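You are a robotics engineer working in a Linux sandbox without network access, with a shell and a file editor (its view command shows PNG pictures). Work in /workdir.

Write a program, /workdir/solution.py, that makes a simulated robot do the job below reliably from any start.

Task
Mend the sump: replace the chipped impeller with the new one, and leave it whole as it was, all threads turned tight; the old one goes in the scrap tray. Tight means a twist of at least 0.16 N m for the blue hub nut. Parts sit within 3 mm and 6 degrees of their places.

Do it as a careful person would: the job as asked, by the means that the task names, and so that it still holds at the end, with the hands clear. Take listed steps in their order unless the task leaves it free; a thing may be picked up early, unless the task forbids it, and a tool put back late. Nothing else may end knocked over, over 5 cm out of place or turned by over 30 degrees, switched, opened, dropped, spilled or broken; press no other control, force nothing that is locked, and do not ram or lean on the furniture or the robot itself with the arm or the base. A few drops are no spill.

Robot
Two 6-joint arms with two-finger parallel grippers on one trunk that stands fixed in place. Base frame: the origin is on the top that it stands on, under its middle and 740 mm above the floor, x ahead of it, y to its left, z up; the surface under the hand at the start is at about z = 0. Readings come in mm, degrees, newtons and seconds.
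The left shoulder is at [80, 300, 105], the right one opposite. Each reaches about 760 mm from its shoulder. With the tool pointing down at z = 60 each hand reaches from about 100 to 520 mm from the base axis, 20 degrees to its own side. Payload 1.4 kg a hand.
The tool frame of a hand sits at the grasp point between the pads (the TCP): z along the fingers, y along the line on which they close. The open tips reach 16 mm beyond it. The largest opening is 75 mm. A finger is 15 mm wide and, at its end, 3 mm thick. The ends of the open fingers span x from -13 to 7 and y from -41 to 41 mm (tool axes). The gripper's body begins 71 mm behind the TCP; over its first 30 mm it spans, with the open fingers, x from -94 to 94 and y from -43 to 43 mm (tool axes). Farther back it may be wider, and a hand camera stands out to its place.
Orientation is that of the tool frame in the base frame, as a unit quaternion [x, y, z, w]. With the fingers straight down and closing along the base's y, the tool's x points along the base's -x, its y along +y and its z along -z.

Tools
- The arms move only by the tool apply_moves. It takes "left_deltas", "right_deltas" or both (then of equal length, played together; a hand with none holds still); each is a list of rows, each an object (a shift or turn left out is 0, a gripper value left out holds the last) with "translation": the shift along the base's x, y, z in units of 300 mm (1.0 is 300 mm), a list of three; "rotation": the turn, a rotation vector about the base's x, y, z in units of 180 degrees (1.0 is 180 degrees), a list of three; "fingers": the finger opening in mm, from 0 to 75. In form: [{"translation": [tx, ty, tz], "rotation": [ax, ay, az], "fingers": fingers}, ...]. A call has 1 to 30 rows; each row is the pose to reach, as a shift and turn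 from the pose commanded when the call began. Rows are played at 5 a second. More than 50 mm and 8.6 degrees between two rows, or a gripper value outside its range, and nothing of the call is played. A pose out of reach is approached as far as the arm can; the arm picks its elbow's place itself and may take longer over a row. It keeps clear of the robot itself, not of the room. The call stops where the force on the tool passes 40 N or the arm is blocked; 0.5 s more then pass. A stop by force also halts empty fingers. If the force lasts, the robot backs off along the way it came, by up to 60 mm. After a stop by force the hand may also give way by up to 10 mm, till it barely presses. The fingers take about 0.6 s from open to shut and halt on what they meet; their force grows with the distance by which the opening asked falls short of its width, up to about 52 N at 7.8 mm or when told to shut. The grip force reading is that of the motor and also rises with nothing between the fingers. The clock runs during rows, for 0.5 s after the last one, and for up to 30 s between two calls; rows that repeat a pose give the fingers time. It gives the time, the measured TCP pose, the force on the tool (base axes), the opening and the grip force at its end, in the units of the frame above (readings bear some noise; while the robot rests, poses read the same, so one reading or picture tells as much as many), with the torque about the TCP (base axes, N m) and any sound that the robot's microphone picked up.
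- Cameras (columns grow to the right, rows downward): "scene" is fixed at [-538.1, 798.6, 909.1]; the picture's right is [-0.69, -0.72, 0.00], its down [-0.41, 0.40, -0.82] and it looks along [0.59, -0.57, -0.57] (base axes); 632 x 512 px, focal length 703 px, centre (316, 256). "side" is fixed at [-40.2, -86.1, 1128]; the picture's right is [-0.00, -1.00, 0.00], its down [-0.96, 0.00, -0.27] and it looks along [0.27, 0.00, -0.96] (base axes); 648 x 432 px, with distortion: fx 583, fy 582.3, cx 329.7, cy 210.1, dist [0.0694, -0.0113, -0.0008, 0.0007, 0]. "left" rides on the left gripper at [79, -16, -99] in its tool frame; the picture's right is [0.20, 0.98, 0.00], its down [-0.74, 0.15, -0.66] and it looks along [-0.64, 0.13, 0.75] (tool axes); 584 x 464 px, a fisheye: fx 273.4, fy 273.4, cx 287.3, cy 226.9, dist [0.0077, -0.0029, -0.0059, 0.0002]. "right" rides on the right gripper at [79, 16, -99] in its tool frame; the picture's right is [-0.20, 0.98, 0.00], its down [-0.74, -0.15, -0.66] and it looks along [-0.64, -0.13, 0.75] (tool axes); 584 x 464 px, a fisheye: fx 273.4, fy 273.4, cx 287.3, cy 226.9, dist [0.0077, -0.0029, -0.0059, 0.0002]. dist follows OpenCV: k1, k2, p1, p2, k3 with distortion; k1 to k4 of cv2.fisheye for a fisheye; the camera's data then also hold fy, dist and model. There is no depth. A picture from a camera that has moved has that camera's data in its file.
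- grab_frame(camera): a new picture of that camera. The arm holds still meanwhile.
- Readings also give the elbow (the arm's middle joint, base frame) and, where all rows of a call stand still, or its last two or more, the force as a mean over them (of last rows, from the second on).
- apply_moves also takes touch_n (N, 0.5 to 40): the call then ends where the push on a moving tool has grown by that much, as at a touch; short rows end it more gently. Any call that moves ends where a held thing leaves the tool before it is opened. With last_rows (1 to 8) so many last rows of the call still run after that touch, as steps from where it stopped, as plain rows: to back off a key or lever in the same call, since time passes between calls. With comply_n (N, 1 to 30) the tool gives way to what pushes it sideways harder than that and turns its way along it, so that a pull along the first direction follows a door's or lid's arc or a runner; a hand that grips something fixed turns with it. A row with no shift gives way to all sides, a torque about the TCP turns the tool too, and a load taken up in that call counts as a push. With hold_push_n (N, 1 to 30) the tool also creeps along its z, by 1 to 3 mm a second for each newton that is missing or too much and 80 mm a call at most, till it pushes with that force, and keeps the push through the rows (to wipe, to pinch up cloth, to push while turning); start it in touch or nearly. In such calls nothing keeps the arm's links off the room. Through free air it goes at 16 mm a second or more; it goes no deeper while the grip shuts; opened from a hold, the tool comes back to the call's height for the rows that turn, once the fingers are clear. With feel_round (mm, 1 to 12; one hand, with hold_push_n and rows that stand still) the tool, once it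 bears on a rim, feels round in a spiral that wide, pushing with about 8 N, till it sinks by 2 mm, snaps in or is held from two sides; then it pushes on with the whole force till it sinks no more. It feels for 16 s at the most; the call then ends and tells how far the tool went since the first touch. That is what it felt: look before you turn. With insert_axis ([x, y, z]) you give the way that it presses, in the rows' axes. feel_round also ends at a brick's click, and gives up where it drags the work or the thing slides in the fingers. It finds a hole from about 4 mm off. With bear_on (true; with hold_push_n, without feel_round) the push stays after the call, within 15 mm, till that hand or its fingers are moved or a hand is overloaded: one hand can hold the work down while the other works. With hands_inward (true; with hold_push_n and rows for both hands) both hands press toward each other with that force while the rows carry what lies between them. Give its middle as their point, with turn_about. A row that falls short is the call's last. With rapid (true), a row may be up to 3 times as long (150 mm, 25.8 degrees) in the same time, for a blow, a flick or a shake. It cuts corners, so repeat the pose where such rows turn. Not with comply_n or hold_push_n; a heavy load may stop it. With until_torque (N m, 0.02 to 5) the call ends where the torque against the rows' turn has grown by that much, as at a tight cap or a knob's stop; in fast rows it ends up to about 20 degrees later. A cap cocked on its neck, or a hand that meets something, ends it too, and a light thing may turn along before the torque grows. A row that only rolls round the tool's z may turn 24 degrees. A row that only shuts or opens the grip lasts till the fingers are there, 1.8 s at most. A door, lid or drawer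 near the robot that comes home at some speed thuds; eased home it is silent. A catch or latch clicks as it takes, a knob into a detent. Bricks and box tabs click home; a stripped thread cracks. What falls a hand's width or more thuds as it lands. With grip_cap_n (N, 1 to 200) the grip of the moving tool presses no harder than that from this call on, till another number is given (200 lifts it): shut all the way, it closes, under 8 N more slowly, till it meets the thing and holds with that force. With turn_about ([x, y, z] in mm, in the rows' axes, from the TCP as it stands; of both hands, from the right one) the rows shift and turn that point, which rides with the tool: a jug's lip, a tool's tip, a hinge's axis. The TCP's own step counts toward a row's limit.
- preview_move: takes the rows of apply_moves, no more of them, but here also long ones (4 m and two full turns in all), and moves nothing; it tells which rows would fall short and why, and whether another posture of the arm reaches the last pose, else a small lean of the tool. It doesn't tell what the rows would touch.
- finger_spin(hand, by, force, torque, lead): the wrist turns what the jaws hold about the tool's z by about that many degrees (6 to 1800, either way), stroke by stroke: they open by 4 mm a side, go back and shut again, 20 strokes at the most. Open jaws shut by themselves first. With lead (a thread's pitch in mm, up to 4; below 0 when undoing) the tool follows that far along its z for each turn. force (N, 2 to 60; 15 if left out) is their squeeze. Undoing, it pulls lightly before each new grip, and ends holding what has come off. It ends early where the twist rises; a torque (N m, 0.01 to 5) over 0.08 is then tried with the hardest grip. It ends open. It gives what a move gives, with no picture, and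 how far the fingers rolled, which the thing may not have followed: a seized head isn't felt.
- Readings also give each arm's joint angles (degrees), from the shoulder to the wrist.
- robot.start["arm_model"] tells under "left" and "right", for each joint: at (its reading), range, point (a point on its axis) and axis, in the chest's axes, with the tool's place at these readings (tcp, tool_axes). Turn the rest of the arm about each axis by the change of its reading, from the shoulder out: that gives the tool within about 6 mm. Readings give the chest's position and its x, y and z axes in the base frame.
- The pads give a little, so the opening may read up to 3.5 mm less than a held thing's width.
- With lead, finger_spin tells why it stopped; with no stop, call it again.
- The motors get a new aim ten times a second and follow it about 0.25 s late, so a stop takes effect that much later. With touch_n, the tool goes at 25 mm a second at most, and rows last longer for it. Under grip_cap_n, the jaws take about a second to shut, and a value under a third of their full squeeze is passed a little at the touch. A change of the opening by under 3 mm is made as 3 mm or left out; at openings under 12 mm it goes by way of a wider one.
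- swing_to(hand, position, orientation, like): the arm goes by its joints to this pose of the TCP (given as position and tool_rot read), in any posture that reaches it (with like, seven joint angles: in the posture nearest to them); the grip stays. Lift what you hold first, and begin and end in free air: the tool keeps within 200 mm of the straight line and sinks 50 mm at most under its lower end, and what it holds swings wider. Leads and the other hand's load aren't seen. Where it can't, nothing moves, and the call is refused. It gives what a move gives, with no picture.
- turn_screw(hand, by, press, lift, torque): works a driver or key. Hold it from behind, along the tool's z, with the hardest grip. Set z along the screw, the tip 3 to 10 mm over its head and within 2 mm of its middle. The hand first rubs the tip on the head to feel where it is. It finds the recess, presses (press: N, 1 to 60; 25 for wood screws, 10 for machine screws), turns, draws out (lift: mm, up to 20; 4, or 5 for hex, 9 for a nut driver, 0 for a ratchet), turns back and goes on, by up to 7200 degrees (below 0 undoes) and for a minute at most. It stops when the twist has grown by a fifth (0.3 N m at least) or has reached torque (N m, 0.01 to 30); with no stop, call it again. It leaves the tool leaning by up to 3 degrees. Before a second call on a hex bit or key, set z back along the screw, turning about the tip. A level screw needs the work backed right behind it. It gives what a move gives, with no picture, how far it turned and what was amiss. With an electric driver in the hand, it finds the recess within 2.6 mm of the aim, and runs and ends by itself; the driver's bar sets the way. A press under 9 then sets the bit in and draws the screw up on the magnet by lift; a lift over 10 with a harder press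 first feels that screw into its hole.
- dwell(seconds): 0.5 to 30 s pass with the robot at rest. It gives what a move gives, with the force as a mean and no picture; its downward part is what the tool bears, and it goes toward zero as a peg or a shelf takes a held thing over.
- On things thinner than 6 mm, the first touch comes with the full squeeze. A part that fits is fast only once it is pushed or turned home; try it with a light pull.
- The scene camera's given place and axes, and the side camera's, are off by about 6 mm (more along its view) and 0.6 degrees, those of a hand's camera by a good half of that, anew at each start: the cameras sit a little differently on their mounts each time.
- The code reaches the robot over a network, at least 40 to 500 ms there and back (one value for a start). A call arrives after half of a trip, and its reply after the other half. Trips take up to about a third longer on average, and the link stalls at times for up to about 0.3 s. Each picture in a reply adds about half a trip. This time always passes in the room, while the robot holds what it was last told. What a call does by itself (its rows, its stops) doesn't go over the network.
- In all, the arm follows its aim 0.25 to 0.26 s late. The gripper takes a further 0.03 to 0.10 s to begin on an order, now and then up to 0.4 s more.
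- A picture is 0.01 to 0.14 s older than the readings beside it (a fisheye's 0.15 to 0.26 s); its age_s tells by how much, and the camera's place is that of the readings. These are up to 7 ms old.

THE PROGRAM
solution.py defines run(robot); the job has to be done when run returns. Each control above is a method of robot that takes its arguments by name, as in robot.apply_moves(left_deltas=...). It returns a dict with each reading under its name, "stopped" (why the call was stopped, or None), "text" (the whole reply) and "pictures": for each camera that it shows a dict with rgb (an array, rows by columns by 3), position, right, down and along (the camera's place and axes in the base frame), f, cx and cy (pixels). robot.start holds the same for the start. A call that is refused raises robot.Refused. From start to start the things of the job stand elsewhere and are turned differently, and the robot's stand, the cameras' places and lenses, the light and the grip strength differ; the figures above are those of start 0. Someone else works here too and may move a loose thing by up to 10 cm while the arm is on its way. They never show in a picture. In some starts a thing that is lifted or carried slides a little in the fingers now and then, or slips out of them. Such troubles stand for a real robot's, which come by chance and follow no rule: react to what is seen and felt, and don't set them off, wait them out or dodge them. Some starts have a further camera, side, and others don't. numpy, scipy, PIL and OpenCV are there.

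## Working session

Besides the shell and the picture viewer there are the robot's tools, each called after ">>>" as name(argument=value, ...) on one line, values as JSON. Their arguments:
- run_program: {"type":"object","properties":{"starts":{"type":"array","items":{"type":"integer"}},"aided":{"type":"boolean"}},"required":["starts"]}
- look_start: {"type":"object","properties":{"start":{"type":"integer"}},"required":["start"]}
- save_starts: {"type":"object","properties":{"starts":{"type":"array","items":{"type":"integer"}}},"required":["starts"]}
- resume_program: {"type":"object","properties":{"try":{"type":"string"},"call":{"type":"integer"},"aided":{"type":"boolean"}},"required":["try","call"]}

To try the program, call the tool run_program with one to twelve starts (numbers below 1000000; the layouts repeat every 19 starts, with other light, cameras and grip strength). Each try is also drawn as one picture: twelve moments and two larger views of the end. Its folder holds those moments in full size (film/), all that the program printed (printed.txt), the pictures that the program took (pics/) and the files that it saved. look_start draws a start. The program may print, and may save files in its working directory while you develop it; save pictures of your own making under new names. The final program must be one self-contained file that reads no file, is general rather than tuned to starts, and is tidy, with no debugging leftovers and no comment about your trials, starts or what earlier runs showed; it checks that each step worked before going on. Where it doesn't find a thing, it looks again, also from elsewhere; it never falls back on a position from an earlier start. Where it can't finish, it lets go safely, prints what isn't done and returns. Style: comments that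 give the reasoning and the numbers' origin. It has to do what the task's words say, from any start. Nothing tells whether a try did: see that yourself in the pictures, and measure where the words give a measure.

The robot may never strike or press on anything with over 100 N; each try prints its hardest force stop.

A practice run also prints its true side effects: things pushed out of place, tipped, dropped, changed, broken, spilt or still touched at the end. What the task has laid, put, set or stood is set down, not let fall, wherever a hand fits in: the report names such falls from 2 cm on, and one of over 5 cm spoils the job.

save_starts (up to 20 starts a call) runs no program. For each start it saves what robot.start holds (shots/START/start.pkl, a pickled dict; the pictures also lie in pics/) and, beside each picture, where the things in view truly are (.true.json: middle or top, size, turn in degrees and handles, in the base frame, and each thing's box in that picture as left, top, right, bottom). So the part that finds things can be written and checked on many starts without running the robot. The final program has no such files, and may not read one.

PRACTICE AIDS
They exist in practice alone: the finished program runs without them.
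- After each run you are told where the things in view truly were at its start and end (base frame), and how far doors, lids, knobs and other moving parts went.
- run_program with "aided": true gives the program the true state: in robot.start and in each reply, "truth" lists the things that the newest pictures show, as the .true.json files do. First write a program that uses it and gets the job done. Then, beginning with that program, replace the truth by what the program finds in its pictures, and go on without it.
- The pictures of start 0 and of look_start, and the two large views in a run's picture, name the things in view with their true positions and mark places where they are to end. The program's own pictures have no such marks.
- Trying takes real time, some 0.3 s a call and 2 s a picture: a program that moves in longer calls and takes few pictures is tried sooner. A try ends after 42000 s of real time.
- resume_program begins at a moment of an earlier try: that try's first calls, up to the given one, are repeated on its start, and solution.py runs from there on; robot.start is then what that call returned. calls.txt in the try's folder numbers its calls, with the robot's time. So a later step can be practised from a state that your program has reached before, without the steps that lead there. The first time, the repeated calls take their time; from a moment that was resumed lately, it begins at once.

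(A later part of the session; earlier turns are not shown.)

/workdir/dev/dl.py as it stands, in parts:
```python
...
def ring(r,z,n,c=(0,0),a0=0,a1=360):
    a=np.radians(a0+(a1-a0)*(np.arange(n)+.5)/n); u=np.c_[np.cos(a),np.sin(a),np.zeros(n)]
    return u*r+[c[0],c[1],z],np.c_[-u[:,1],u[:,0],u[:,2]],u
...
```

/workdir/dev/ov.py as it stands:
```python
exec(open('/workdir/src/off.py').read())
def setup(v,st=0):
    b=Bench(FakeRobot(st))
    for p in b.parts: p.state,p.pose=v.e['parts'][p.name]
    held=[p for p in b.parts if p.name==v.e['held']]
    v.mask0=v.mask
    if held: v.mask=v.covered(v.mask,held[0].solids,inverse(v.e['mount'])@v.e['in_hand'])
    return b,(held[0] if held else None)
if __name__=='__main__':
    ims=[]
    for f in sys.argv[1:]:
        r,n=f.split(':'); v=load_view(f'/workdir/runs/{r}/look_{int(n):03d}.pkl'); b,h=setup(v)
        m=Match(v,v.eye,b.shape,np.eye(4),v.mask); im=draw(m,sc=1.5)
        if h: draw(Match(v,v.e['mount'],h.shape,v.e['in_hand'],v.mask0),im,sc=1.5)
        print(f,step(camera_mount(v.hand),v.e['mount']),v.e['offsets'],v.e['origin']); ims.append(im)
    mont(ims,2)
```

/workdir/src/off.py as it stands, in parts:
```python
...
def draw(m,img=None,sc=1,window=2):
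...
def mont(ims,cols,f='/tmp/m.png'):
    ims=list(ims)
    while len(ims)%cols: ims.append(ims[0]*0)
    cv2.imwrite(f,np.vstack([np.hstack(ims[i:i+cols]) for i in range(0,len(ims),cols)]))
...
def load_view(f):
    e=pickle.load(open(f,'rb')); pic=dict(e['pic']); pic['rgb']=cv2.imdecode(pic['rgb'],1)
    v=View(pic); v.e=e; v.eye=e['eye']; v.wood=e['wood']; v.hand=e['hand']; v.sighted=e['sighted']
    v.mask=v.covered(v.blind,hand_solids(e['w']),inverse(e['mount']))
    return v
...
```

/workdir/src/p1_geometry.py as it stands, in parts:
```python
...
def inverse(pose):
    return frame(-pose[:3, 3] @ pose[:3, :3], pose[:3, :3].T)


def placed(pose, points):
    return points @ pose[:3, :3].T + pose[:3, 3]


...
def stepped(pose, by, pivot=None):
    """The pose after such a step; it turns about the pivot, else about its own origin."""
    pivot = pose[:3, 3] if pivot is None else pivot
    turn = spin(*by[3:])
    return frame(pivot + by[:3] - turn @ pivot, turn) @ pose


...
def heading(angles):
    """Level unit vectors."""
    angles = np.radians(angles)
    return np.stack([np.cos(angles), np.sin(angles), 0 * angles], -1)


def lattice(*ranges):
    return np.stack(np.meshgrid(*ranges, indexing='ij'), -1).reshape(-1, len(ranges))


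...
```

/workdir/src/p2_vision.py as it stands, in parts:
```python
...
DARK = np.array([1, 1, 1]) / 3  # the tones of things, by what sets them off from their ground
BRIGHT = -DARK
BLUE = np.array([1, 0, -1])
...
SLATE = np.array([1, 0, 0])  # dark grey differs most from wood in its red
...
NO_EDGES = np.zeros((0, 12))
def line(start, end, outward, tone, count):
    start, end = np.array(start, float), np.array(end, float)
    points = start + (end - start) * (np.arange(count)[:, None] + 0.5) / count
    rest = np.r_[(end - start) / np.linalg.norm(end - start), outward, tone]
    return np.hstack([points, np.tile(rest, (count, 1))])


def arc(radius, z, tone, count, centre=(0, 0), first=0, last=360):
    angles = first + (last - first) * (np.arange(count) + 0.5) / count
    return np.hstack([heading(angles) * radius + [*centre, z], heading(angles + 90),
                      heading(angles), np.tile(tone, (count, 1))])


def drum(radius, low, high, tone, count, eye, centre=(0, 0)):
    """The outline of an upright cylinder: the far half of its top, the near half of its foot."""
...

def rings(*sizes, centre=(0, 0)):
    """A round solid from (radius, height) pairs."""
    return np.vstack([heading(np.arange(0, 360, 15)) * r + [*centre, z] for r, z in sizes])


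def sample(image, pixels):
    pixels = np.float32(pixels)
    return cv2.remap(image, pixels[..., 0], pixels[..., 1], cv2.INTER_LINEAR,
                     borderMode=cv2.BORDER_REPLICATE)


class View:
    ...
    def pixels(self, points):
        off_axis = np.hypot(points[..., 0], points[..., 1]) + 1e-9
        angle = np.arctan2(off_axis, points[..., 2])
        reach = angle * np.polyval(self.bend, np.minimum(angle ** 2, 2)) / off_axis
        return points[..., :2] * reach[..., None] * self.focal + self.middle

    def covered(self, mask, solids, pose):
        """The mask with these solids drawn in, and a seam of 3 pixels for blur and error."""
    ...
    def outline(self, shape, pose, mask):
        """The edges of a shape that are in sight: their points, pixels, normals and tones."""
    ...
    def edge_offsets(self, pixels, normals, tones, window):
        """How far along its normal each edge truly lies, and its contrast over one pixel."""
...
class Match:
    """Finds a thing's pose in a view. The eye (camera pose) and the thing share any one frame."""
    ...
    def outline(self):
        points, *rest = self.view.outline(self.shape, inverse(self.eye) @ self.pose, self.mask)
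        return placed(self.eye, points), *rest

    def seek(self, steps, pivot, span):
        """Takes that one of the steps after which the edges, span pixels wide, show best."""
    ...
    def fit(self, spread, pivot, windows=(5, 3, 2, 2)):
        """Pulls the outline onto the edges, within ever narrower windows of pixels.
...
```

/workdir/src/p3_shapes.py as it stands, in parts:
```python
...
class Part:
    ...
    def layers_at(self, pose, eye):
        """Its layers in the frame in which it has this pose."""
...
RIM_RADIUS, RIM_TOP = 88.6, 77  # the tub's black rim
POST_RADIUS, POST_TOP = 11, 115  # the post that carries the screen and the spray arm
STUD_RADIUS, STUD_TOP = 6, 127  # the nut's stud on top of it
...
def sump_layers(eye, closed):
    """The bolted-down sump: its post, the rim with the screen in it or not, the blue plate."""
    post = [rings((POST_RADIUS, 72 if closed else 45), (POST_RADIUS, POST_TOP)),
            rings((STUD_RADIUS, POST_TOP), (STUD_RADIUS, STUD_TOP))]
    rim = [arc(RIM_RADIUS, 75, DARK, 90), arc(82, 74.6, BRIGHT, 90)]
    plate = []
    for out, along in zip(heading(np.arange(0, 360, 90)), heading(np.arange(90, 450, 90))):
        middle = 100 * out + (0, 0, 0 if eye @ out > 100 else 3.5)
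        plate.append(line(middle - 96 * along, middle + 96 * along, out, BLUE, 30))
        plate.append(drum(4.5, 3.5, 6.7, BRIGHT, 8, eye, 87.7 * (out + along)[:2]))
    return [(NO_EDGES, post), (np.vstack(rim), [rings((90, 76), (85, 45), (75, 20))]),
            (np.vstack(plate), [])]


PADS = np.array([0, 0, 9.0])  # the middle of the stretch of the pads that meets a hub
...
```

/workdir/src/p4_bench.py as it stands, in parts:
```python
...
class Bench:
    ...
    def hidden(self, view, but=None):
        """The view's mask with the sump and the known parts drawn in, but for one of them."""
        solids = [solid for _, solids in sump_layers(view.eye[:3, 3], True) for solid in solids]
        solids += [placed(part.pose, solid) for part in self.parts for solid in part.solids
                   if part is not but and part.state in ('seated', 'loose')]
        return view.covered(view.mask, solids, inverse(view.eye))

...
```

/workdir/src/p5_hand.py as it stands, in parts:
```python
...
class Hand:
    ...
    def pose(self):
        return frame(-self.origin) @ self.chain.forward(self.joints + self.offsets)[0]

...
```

View /tmp/m.png

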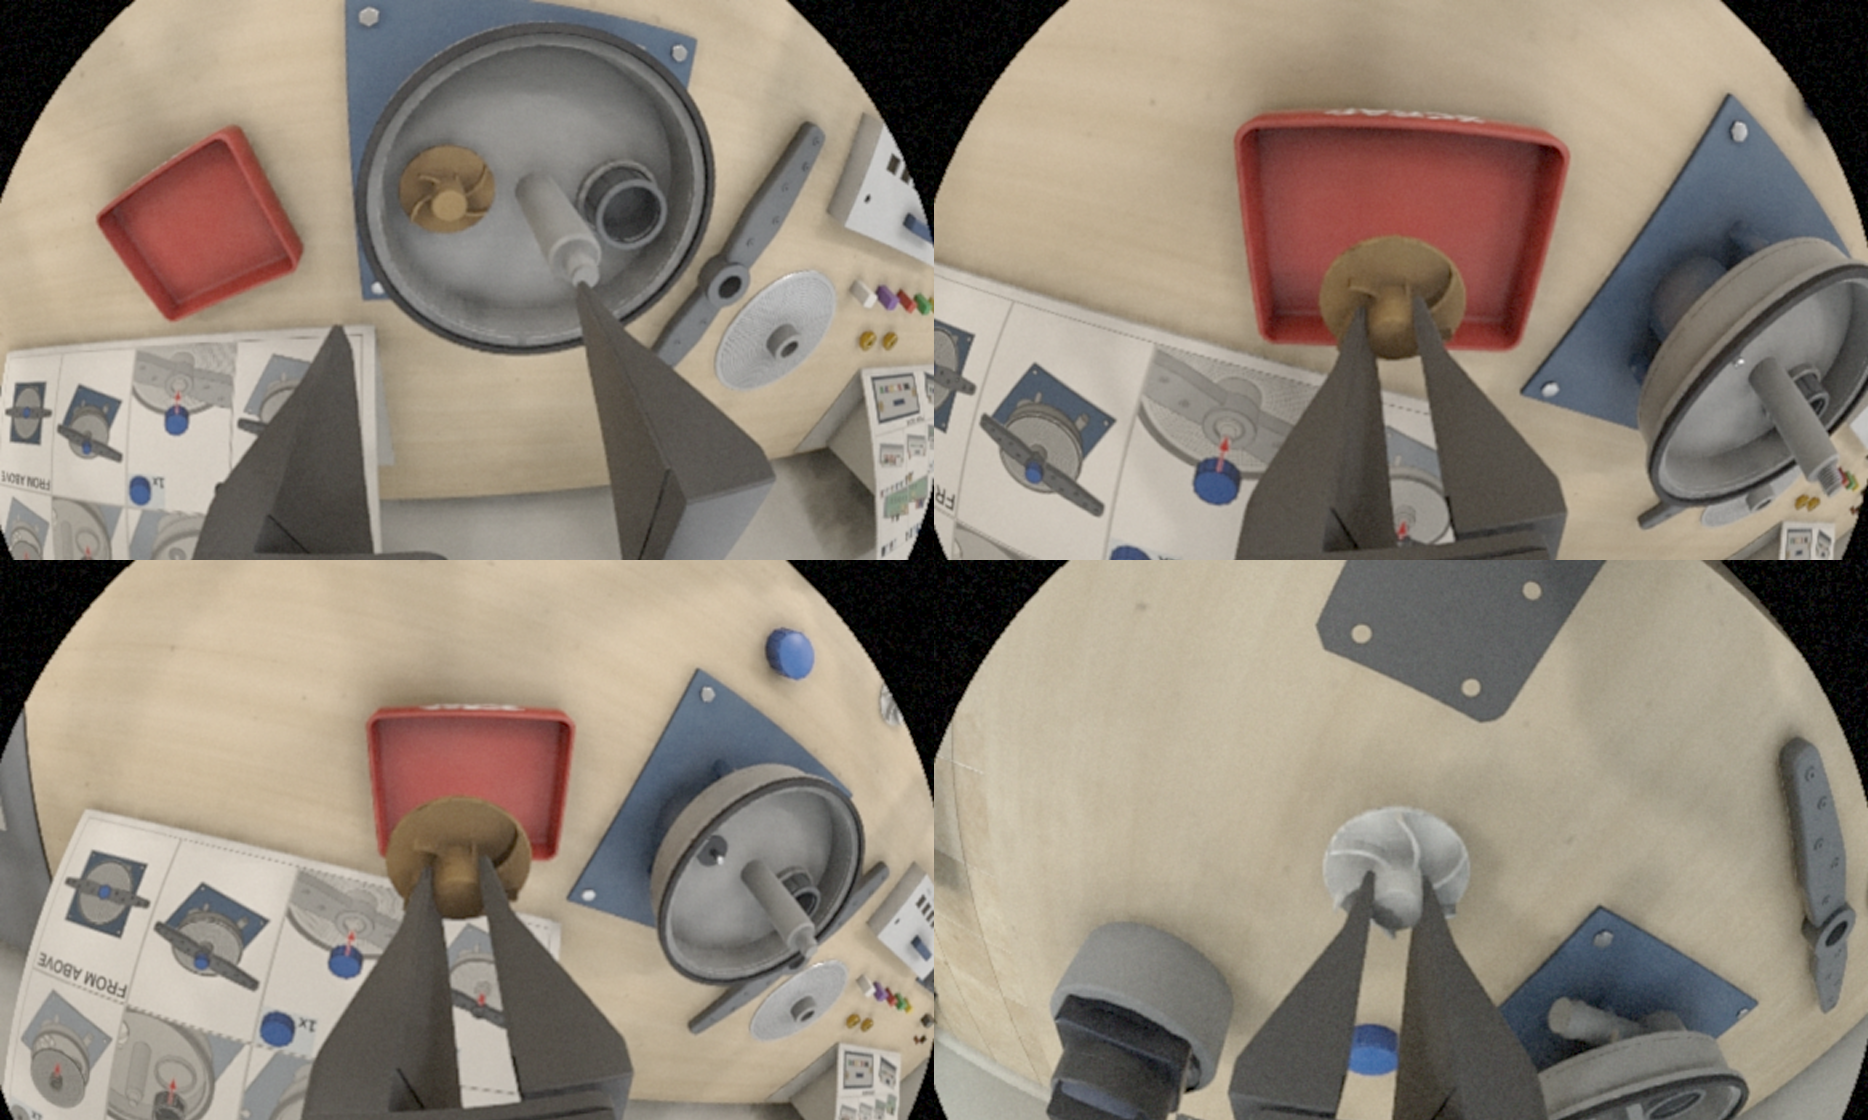

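```bash
cd /workdir; cat > dev/ba.py <<'E'
# shape bundle adjustment: items = list of dict(view, eye, pose, mask, spread, pivot, kw); make(theta, **kw) -> shape
exec(open('/workdir/dev/ov.py').read().split("if __name__")[0])
def visible(view,shape,pose,mask):
    keep=[]
    for edges,solids in shape(inverse(pose)[:3,3]):
        if len(edges): keep.append(sample(mask,view.pixels(placed(pose,edges[:,:3]))[None])[0]==0)
        mask=view.covered(mask,solids,pose)
    return np.concatenate(keep)
def alledges(shape,pose): return np.vstack([e for e,_ in shape(inverse(pose)[:3,3]) if len(e)])
def ba(items,make,theta,sd,windows=(4,3,2,2,2,1.5,1.5),verbose=True):
    names=list(theta); th=np.array([theta[k] for k in names],float); th0=th.copy(); sd=np.array([sd.get(k,3) for k in names],float)
    for it in items: it['tot']=np.zeros(6); it['first']=it['pose']
    for w in windows:
        N=np.diag(1/sd**2); g=-N@(th-th0); back=[]
        for it in items:
            v=it['view']; mk=lambda t: make(dict(zip(names,t)),**it.get('kw',{}))
            P=inverse(it['eye'])@it['pose']; sh=mk(th)
            keep=visible(v,sh,P,it['mask'])
            if keep.sum()<8: it['share']=0; back.append(None); continue
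            pts,px,n,t=v.outline(sh,P,it['mask']); off,con=v.edge_offsets(px,n,t,w); pts=placed(it['eye'],pts)
            nud=v.pixels(placed(inverse(it['eye']),pts+0.1*np.eye(3)[:,None])); A=((nud-px)*n).sum(2).T/.1
            A=np.hstack([A,np.radians(np.cross(pts-it['pivot']-it['tot'][:3],A))])
            B=[]
            for k in range(len(th)):
                t2=th.copy(); t2[k]+=.02; e=alledges(mk(t2),P)
                B.append(((v.pixels(placed(P,e[keep,:3]))-px)*n).sum(1)/.02 if len(e)==len(keep) else 0*off)
            B=np.array(B).T; B[np.abs(B)>20]=0
            clear=con>.035; W=clear/(1+(off/(.35*w))**2)**2*min(1,40/max(clear.sum(),1))/.25**2
            pr=np.diag(1/np.square(it['spread'])); H=A.T@(A*W[:,None])+pr; C=A.T@(B*W[:,None]); ga=A.T@(W*off)-pr@it['tot']
            N=N+B.T@(B*W[:,None])-C.T@np.linalg.solve(H,C); g=g+B.T@(W*off)-C.T@np.linalg.solve(H,ga); back.append((H,C,ga))
            ok=clear&(np.abs(off)<1); it['share']=ok.mean(); it['count']=ok.sum(); it['rms']=np.sqrt(np.mean(off[ok]**2)) if ok.any() else 0
        d=np.linalg.solve(N,g); th+=d
        for it,b in zip(items,back):
            if b: it['tot']+=np.linalg.solve(b[0],b[2]-b[1]@d); it['pose']=stepped(it['first'],it['tot'],it['pivot'])
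    s=np.sqrt(np.diag(np.linalg.inv(N)))
    print(' '.join(f'{k}={a:.2f}±{b:.2f}' for k,a,b in zip(names,th,s)))
    print('share',np.mean([it['share'] for it in items]).round(3),'rms',np.mean([it.get('rms',0) for it in items]).round(3))
    if verbose:
        for it in items: print(it['name'],f"{it['share']:.2f}/{it.get('count')} rms {it.get('rms',0):.2f}",it['tot'])
    return dict(zip(names,th))
def torus(radius,z,thick,side,count,eye):
    edges=arc(radius,z,DARK,count); out=edges[:,6:9]
    normal=np.cross(edges[:,3:6],eye-edges[:,:3]); normal/=np.linalg.norm(normal,axis=1,keepdims=True)
    edges[:,6:9]=side*normal; edges[:,:3]+=thick*edges[:,6:9]
    return edges
E
cat > /tmp/c.py <<'E'
exec(open('/workdir/dev/ba.py').read())
items=[]
fs=sorted(glob.glob('/workdir/runs/024_*/look_*.pkl'))+sorted(glob.glob('/workdir/runs/023_start[1589]/look_*.pkl'))
for f in fs:
    v=load_view(f)
    if not v.sighted: continue
    b,h=setup(v)
    items.append(dict(name=f[14:],view=v,eye=v.eye,pose=np.eye(4),mask=v.mask,spread=[5,5,5,1,1,1],pivot=v.eye[:3,3],kw=dict(b=b)))
print(len(items))
def make(t,b):
    closed=b.screen.state=='seated'
    def shape(eye):
        layers=[(NO_EDGES,solids) for part in b.stack[:2] if part.state=='seated' for _,solids in part.layers_at(part.pose,eye)]
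        post=[rings((POST_RADIUS,72 if closed else 45),(POST_RADIUS,POST_TOP)),rings((STUD_RADIUS,POST_TOP),(STUD_RADIUS,STUD_TOP))]
        rim=[torus(t['R'],t['z'],t['r'],1,90,eye), arc(t['sr'],t['sz'],BRIGHT,90) if closed else torus(t['R'],t['z'],t['r'],-1,90,eye)]
        plate=[]
        for out,along in zip(heading(np.arange(0,360,90)),heading(np.arange(90,450,90))):
            middle=100*out+(0,0,t['lo'] if eye@out>100 else 3.5)
            plate.append(line(middle-96*along,middle+96*along,out,BLUE,30))
            plate.append(drum(t['br'],3.5,t['bz'],BRIGHT,8,eye,t['bc']*(out+along)[:2]))
        return layers+[(NO_EDGES,post),(np.vstack(rim),[rings((90,76),(89,58),(75,20))]),(np.vstack(plate),[])]
    return shape
th=ba(items,make,dict(R=86,z=75,r=2.5,sr=82,sz=74.6,lo=0,br=4.5,bz=6.7,bc=87.7),{},verbose=False)
op=[it for it in items if it['kw']['b'].screen.state!='seated']
for it in op: print(it['name'],f"{it['share']:.2f}/{it.get('count')} rms {it.get('rms',0):.2f}",it['tot'])
sel=[it for it in items if any(k in it['name'] for k in ('start10/look_022','start0/look_030','start0/look_026','start0/look_014'))]
mont([draw(Match(it['view'],it['eye'],make(th,**it['kw']),it['pose'],it['mask']),sc=1.5) for it in sel],2)
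E
time python3 /tmp/c.py
```

```text
130
R=85.80±0.03 z=74.03±0.05 r=2.84±0.01 sr=81.98±0.03 sz=74.79±0.06 lo=0.67±0.11 br=4.31±0.02 bz=7.16±0.09 bc=87.41±0.03
share 0.968 rms 0.239
024_start0/look_021.pkl 0.96/82 rms 0.27 [-0.39 -0.48  0.31  0.2  -0.02 -0.01]
024_start0/look_023.pkl 0.98/221 rms 0.32 [ 2.7   1.3   1.   -0.25  0.6   0.01]
024_start0/look_024.pkl 0.89/178 rms 0.29 [ 2.13  1.39  0.86 -0.35  0.56 -0.02]
024_start0/look_025.pkl 0.95/243 rms 0.22 [ 2.2   0.53  1.53 -0.24  0.43  0.05]
024_start0/look_026.pkl 0.93/165 rms 0.27 [ 1.89  0.39  5.   -0.79  0.29  0.13]
024_start0/look_027.pkl 0.87/145 rms 0.27 [-0.36  0.23  2.83  0.2   0.18 -0.12]
024_start0/look_028.pkl 0.86/126 rms 0.22 [-1.12  0.22  5.42  0.52  0.52 -0.1 ]
024_start0/look_029.pkl 0.97/225 rms 0.30 [ 1.61  1.12  0.92 -0.24  0.38  0.  ]
024_start0/look_030.pkl 0.94/175 rms 0.31 [ 0.19 -0.33  1.25  0.01  0.2  -0.07]
024_start0/look_033.pkl 0.99/71 rms 0.27 [-0.34 -0.92  0.01  0.35  0.04 -0.13]
024_start0/look_034.pkl 0.99/73 rms 0.23 [-0.88 -0.89 -0.03  0.15 -0.08 -0.12]
024_start10/look_021.pkl 0.94/63 rms 0.32 [ 1.22 -1.03  1.8   0.39  0.48  0.11]
024_start10/look_022.pkl 0.97/120 rms 0.29 [-1.2   0.78  4.85  0.72  0.03 -0.02]
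024_start13/look_021.pkl 0.97/64 rms 0.35 [ 1.02 -0.84  0.31  0.11  0.48  0.23]
024_start13/look_022.pkl 0.88/37 rms 0.20 [-0.61  0.35 -1.39 -0.07 -0.36 -0.08]
real	0m16.888s
user	0m15.723s
sys	0m1.084s
```

View /tmp/m.png

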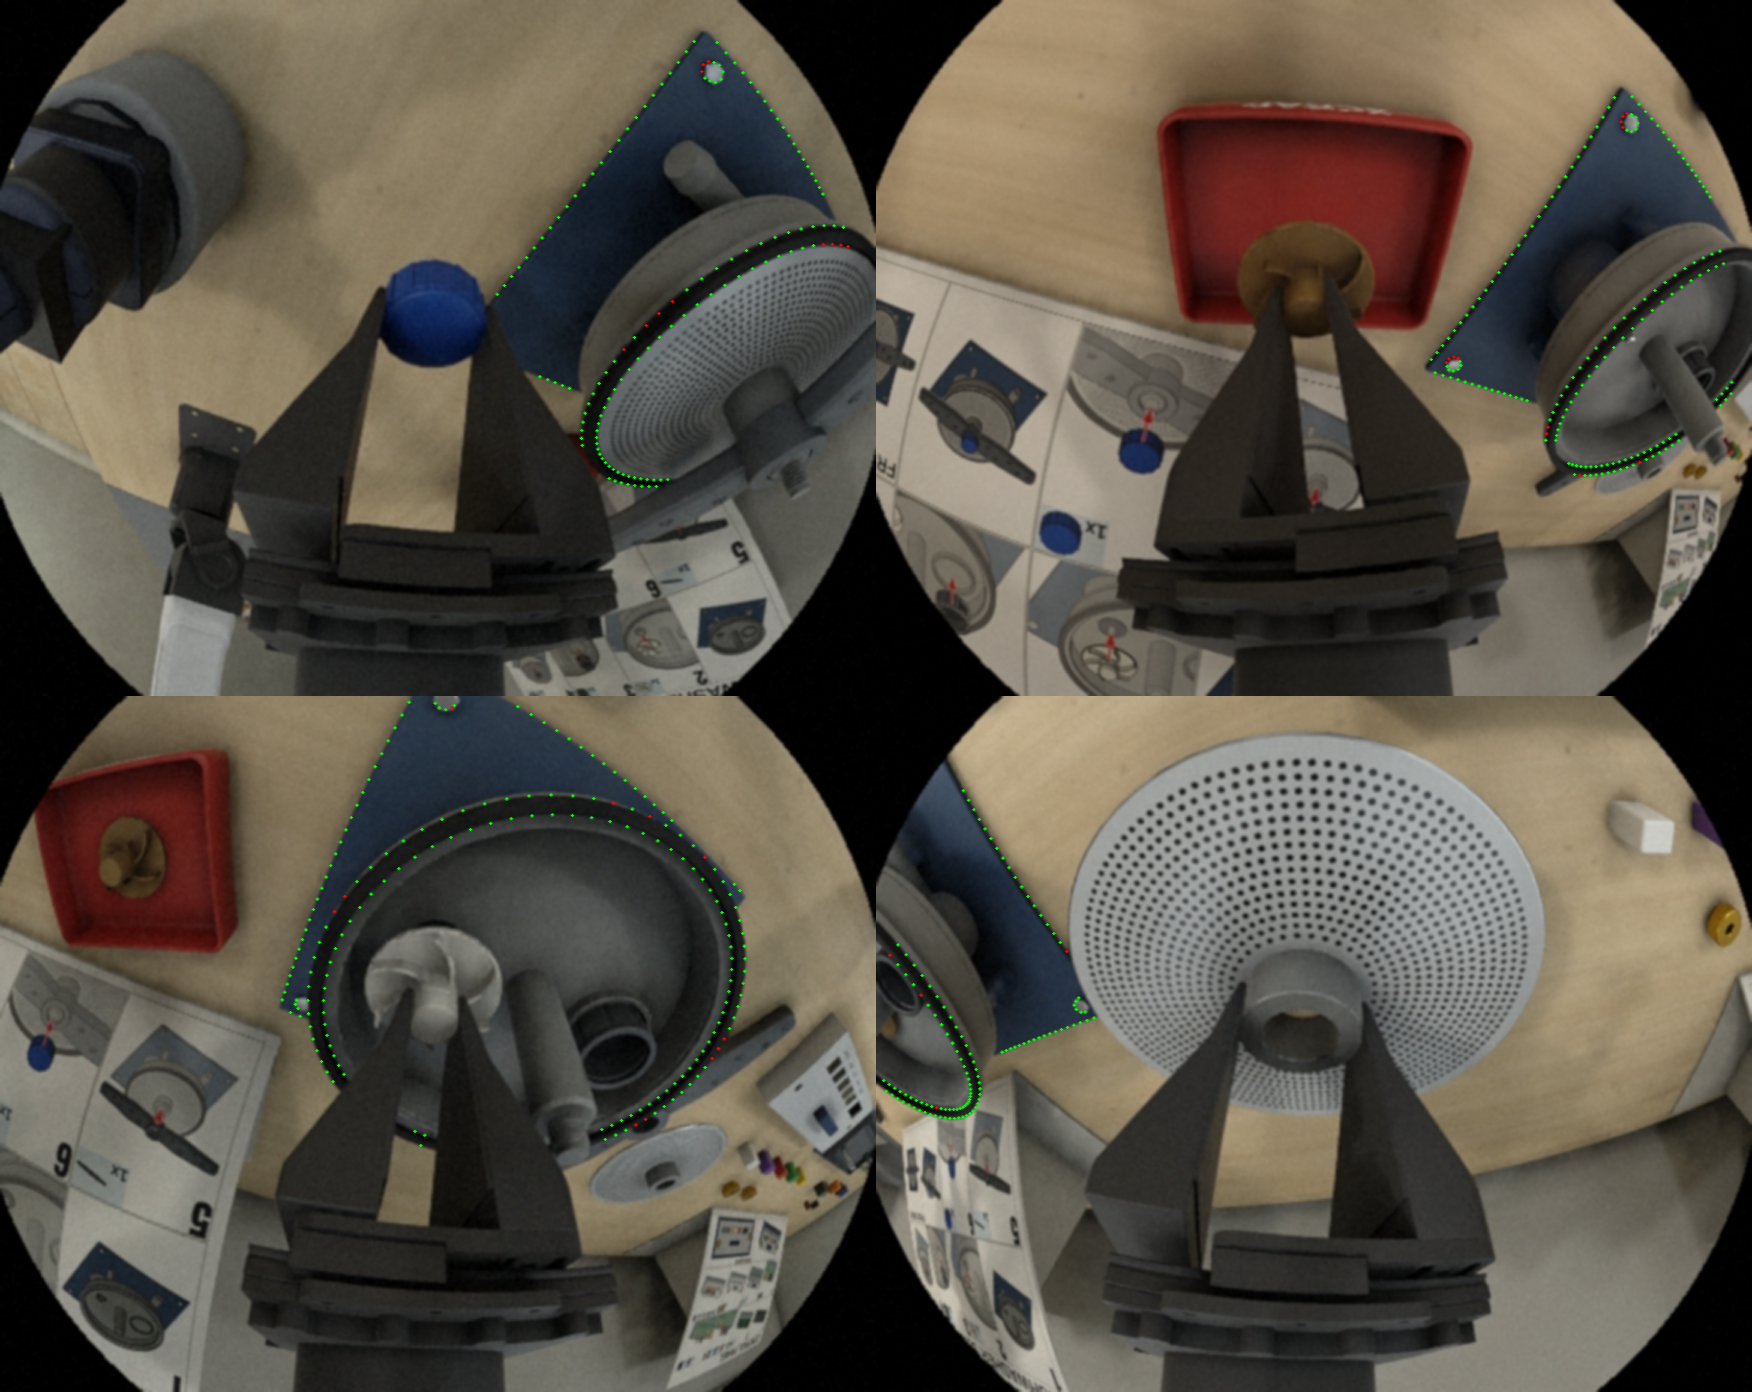

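```bash
cd /workdir/src; cat > /tmp/b.py <<'E'
exec(open('/workdir/src/off.py').read())
ims=[]
for r,n in [('024_start0',37),('024_start0',38),('024_start3',17),('024_start10',18)]:
    v=load_view(f'/workdir/runs/{r}/look_{n:03d}.pkl')
    im=np.uint8(255*(np.asarray(cv2.imdecode(v.e['pic']['rgb'],1))/255.)**0.6)[...,::-1]
    ims.append(cv2.resize(im[10:350,190:390],None,fx=2.4,fy=2.4,interpolation=cv2.INTER_CUBIC))
mont(ims,4)
E
python3 /tmp/b.py
```

```text
(no output)
```

View /tmp/m.png

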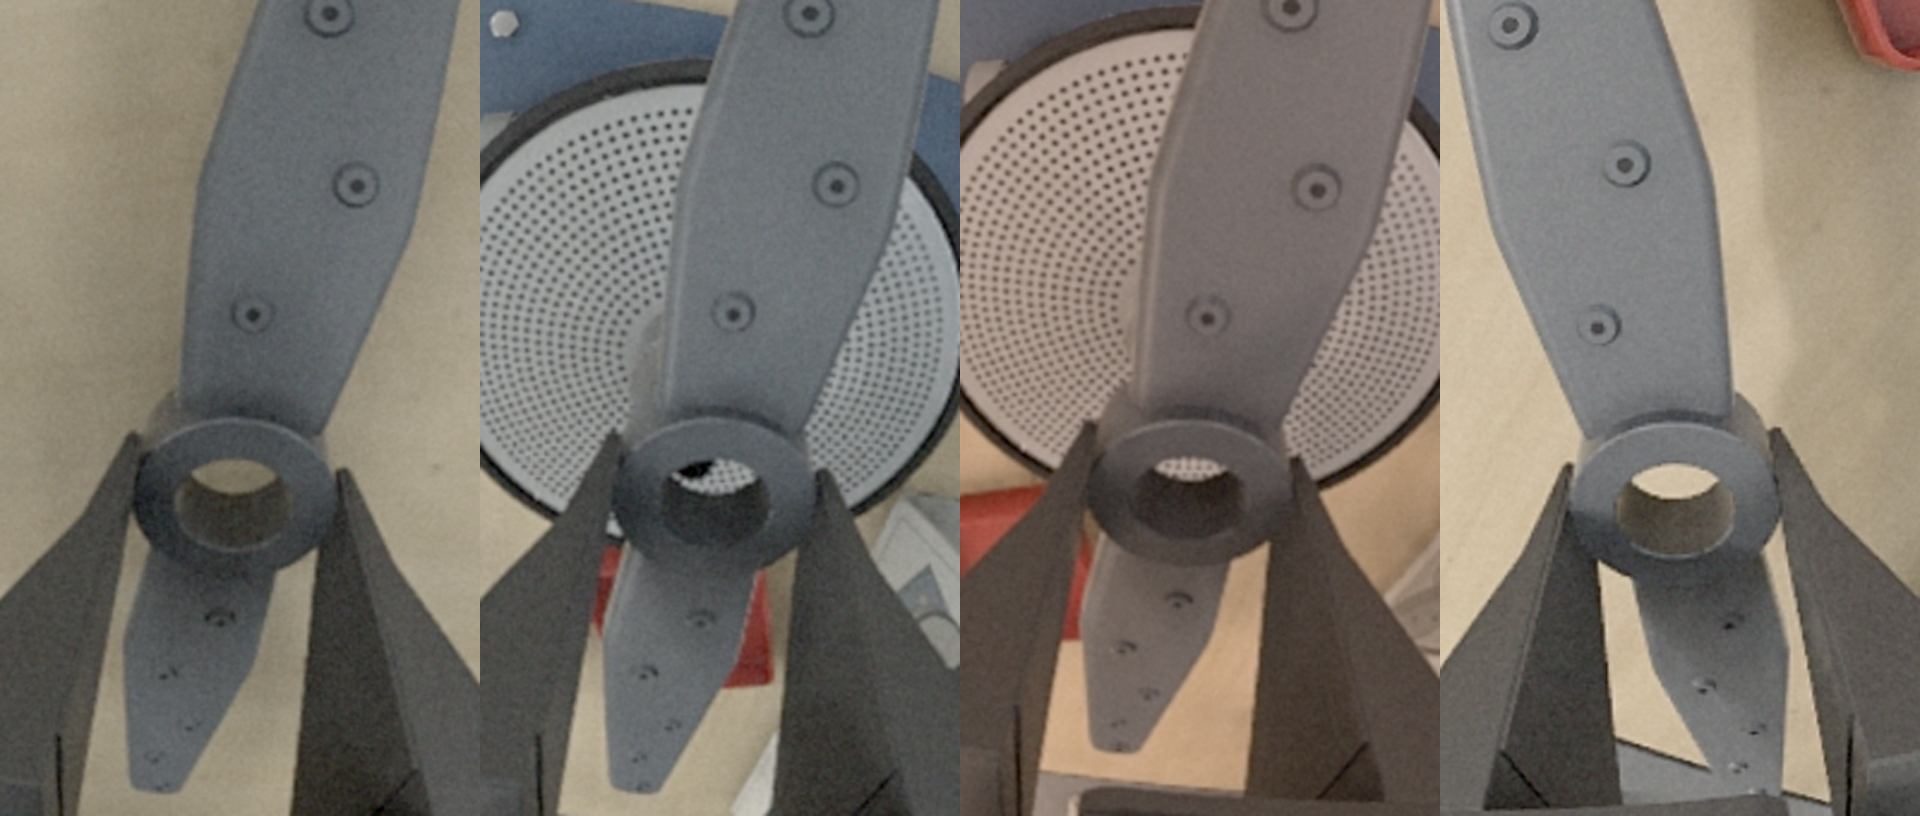

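```bash
cd /workdir/src; python3 - <<'E'
import re
p='p2_vision.py'; s=open(p).read()
s=s.replace('''def rings(*sizes''','''def tube(radius, z, thickness, side, count, eye):
    """The outer (side 1) or inner (side -1) outline of a dark, level O-ring."""
    edges = arc(radius, z, DARK, count)
    outward = np.cross(edges[:, 3:6], eye - edges[:, :3])
    edges[:, 6:9] = side * outward / np.linalg.norm(outward, axis=1, keepdims=True)
    edges[:, :3] += thickness / 2 * edges[:, 6:9]
    return edges


def rings(*sizes''')
open(p,'w').write(s)
p='p3_shapes.py'; s=open(p).read()
s=s.replace('''    rim = [arc(RIM_RADIUS, 75, DARK, 90), arc(82, 74.6, BRIGHT, 90)]
''','''    rim = [tube(85.8, 74, 5.7, 1, 90, eye),
           arc(82, 74.8, BRIGHT, 90) if closed else tube(85.8, 74, 5.7, -1, 90, eye)]
''')
s=s.replace("(0, 0, 0 if eye @ out > 100 else 3.5)","(0, 0, 0.7 if eye @ out > 100 else 3.5)")
s=s.replace("drum(4.5, 3.5, 6.7, BRIGHT, 8, eye, 87.7 * (out + along)[:2])","drum(4.3, 3.5, 7.2, BRIGHT, 8, eye, 87.4 * (out + along)[:2])")
s=s.replace("rings((90, 76), (85, 45), (75, 20))","rings((90, 76), (89, 58), (75, 20))")
open(p,'w').write(s)
E
cat >> ../dev/ba.py <<'E'
def gather(name,files,states=('seated','held','loose')):
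    items=[]
    for f in files:
        v=load_view(f); b,h=setup(v); part=[p for p in b.parts if p.name==name][0]
        if part.state not in states: continue
        eye=v.eye
        if v.sighted:
            m=Match(v,v.eye,b.shape,np.eye(4),v.mask).fit([5,5,5,1,1,1],v.eye[:3,3],(5,3,2,2,2)); eye=inverse(m.pose)@v.eye; v.weight=m.weight
        v.eye=eye
        if h is part: items.append(dict(name=f[14:],view=v,eye=v.e['mount'],pose=v.e['in_hand'],mask=v.mask0,spread=[5,.5,5,.7,4,3],pivot=PADS,state='held',b=b,part=part))
        elif v.sighted and not h:
            mask=v.mask
            if part.state=='seated':
                over=[p for p in b.stack[:b.parts.index(part)] if p.state=='seated']
                for p in over: mask=v.covered(mask,p.solids,inverse(eye)@p.pose)
                mask=v.covered(mask,[rings((POST_RADIUS,part.seat[2,3]+22),(POST_RADIUS,POST_TOP)),rings((STUD_RADIUS,POST_TOP),(STUD_RADIUS,STUD_TOP))],inverse(eye))
            else: mask=b.hidden(v,part)
            items.append(dict(name=f[14:],view=v,eye=eye,pose=part.pose,mask=mask,spread=[.4,.4,.3,.15,.15,3] if part.state=='seated' else [5,5,1,.4,.4,3],pivot=part.pose[:3,3],state=part.state,b=b,part=part))
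    return items
def zoom(it,shape,box,sc,gamma=.6):
    v=it['view']; im=np.uint8(255*(np.asarray(cv2.imdecode(v.e['pic']['rgb'],1))/255.)**gamma)[...,::-1]
    im=draw(Match(v,it['eye'],shape,it['pose'],it['mask']),cv2.resize(im,None,fx=sc,fy=sc,interpolation=cv2.INTER_CUBIC),sc)
    return im[int(box[1]*sc):int(box[1]*sc)+int((box[3]-box[1])*sc),int(box[0]*sc):int(box[0]*sc)+int((box[2]-box[0])*sc)]
E
cat > /tmp/c.py <<'E'
exec(open('/workdir/dev/ba.py').read())
fs=[f for f in sorted(glob.glob('/workdir/runs/024_*/look_*.pkl'))]
items=[it for it in gather('spray arm',fs,('seated','held')) if it['state']=='held' or int(it['name'][-7:-4]) in (1,2,7,11,12,16)]
print(len(items))
def make(t,dots=True):
    def shape(eye):
        edges,solids,noz=[],[],[]
        B=[(24,t['w0']),(t['xk'],t['w1']),(142,t['w2'])]
        for end in (-1,1):
            for (x0,y0),(x1,y1),n in zip(B,B[1:],(7,12)):
                for side in (-1,1):
                    z=t['lo'] if side*eye[1]>17 else t['hi']
                    edges.append(line((end*x0,side*y0,z),(end*x1,side*y1,z),(0,side,0),SLATE,n))
            edges.append(line((end*t['L'],-5,t['hi']),(end*t['L'],5,t['hi']),(end,0,0),SLATE,4))
            if dots and end*eye[0]>-20:
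              for k in range(3): noz.append(arc(t['dr'],t['dz'],DARK,8,(end*t[f'x{k}'],end*t[f'y{k}'])))
        near=np.degrees(np.arctan2(eye[1],eye[0]))
        hub=[arc(t['hr'],t['hz'],DARK,16,first=near+70,last=near+290), arc(t['hr'],t['hz'],BRIGHT,6,first=near-45,last=near+45)]
        return [(np.vstack(hub),[rings((21,0),(21,20))]),(np.vstack(edges+noz),[])]
    return shape
th=dict(w0=14,xk=62,w1=17.7,w2=9.5,lo=5,hi=12,L=150,dr=1.4,dz=14.5,x0=39.5,y0=5,x1=66,y1=-6.2,x2=92.5,y2=5,hr=11.7,hz=20)
seated=[it for it in items if it['state']=='seated']; held=[it for it in items if it['state']=='held']
for it in seated:
    m=Match(it['view'],it['eye'],make(th),it['pose'],it['mask']).seek(lattice([0],[0],[0],[0],[0],np.arange(-4,4.1,.25)),it['pivot'],2); it['pose']=m.pose
th=ba(seated,make,th,dict(hz=.5,hr=.3),verbose=True)
pickle.dump(th,open('/tmp/th.pkl','wb'))
mont([zoom(it,make(th),(130,0,450,400),1.5) for it in seated if it['name'].endswith('016.pkl')],4)
E
time python3 /tmp/c.py
```

```text
35
w0=15.09±0.05 xk=60.92±0.28 w1=18.28±0.03 w2=10.09±0.05 lo=1.83±0.12 hi=12.82±0.11 L=149.81±0.12 dr=1.09±0.01 dz=16.19±0.11 x0=40.49±0.08 y0=5.02±0.04 x1=66.57±0.08 y1=-6.02±0.04 x2=92.60±0.08 y2=5.07±0.04 hr=11.70±0.30 hz=20.00±0.50
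share 0.697 rms 0.336
024_start0/look_001.pkl 0.26/23 rms 0.50 [ 0.37  0.62 -0.31 -0.18  0.01 -0.21]
024_start0/look_002.pkl 0.82/70 rms 0.30 [-0.09 -0.21  0.12  0.16  0.02  0.72]
024_start0/look_007.pkl 0.33/21 rms 0.49 [-0.47 -0.89 -0.85  0.15  0.02 -0.05]
024_start0/look_011.pkl 0.91/68 rms 0.37 [-0.15 -0.22  0.3   0.13 -0.07 -0.53]
024_start0/look_012.pkl 0.75/78 rms 0.24 [-0.22  0.08 -0.23  0.15 -0.05 -0.19]
024_start0/look_016.pkl 0.81/74 rms 0.36 [-0.37 -0.05  0.06 -0.03 -0.02 -0.1 ]
024_start10/look_001.pkl 0.39/19 rms 0.57 [ 0.51  0.5  -0.53 -0.23  0.02 -0.03]
024_start10/look_002.pkl 0.32/12 rms 0.43 [ 1.85 -0.41  0.38  0.11  0.02  0.28]
024_start10/look_007.pkl 0.79/67 rms 0.25 [-0.38  0.01 -0.19  0.01 -0.01 -0.44]
024_start10/look_011.pkl 0.95/63 rms 0.21 [ 0.44  0.25 -0.12 -0.18  0.01  0.96]
024_start10/look_012.pkl 0.93/81 rms 0.25 [-0.08 -0.03  0.27  0.16  0.01 -0.12]
024_start10/look_016.pkl 0.87/81 rms 0.29 [-0.28 -0.06  0.24  0.08 -0.01 -0.07]
024_start13/look_001.pkl 0.51/43 rms 0.35 [ 0.93 -0.33  0.13  0.06  0.    0.66]
024_start13/look_002.pkl 0.83/89 rms 0.37 [ 0.17 -0.32  0.29  0.1   0.03 -0.06]
024_start13/look_007.pkl 0.58/38 rms 0.35 [ 0.2  -0.6  -0.16  0.16 -0.02 -0.18]
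024_start13/look_011.pkl 0.80/68 rms 0.43 [-0.11 -0.09  0.32  0.06 -0.12 -0.33]
024_start13/look_012.pkl 0.75/72 rms 0.22 [-0.38  0.1  -0.1   0.07 -0.   -0.34]
024_start13/look_016.pkl 0.78/70 rms 0.38 [-0.4   0.03 -0.11  0.03  0.03 -0.02]
024_start3/look_001.pkl 0.60/47 rms 0.19 [ 0.03 -0.6   0.12  0.13  0.03  0.52]
024_start3/look_002.pkl 0.88/77 rms 0.28 [ 0.   -0.28  0.15  0.11  0.02  0.16]
024_start3/look_007.pkl 0.63/43 rms 0.32 [-0.05  0.5   0.12 -0.08  0.03 -0.12]
024_start3/look_011.pkl 0.47/29 rms 0.35 [ 0.08 -0.37  0.17  0.11 -0.02  0.38]
024_start3/look_012.pkl 0.87/90 rms 0.21 [-0.24  0.12 -0.12  0.09 -0.03 -0.32]
024_start3/look_016.pkl 0.89/76 rms 0.35 [-0.38 -0.04  0.02 -0.11  0.01 -0.04]
real	0m4.769s
user	0m4.266s
sys	0m0.466s
```

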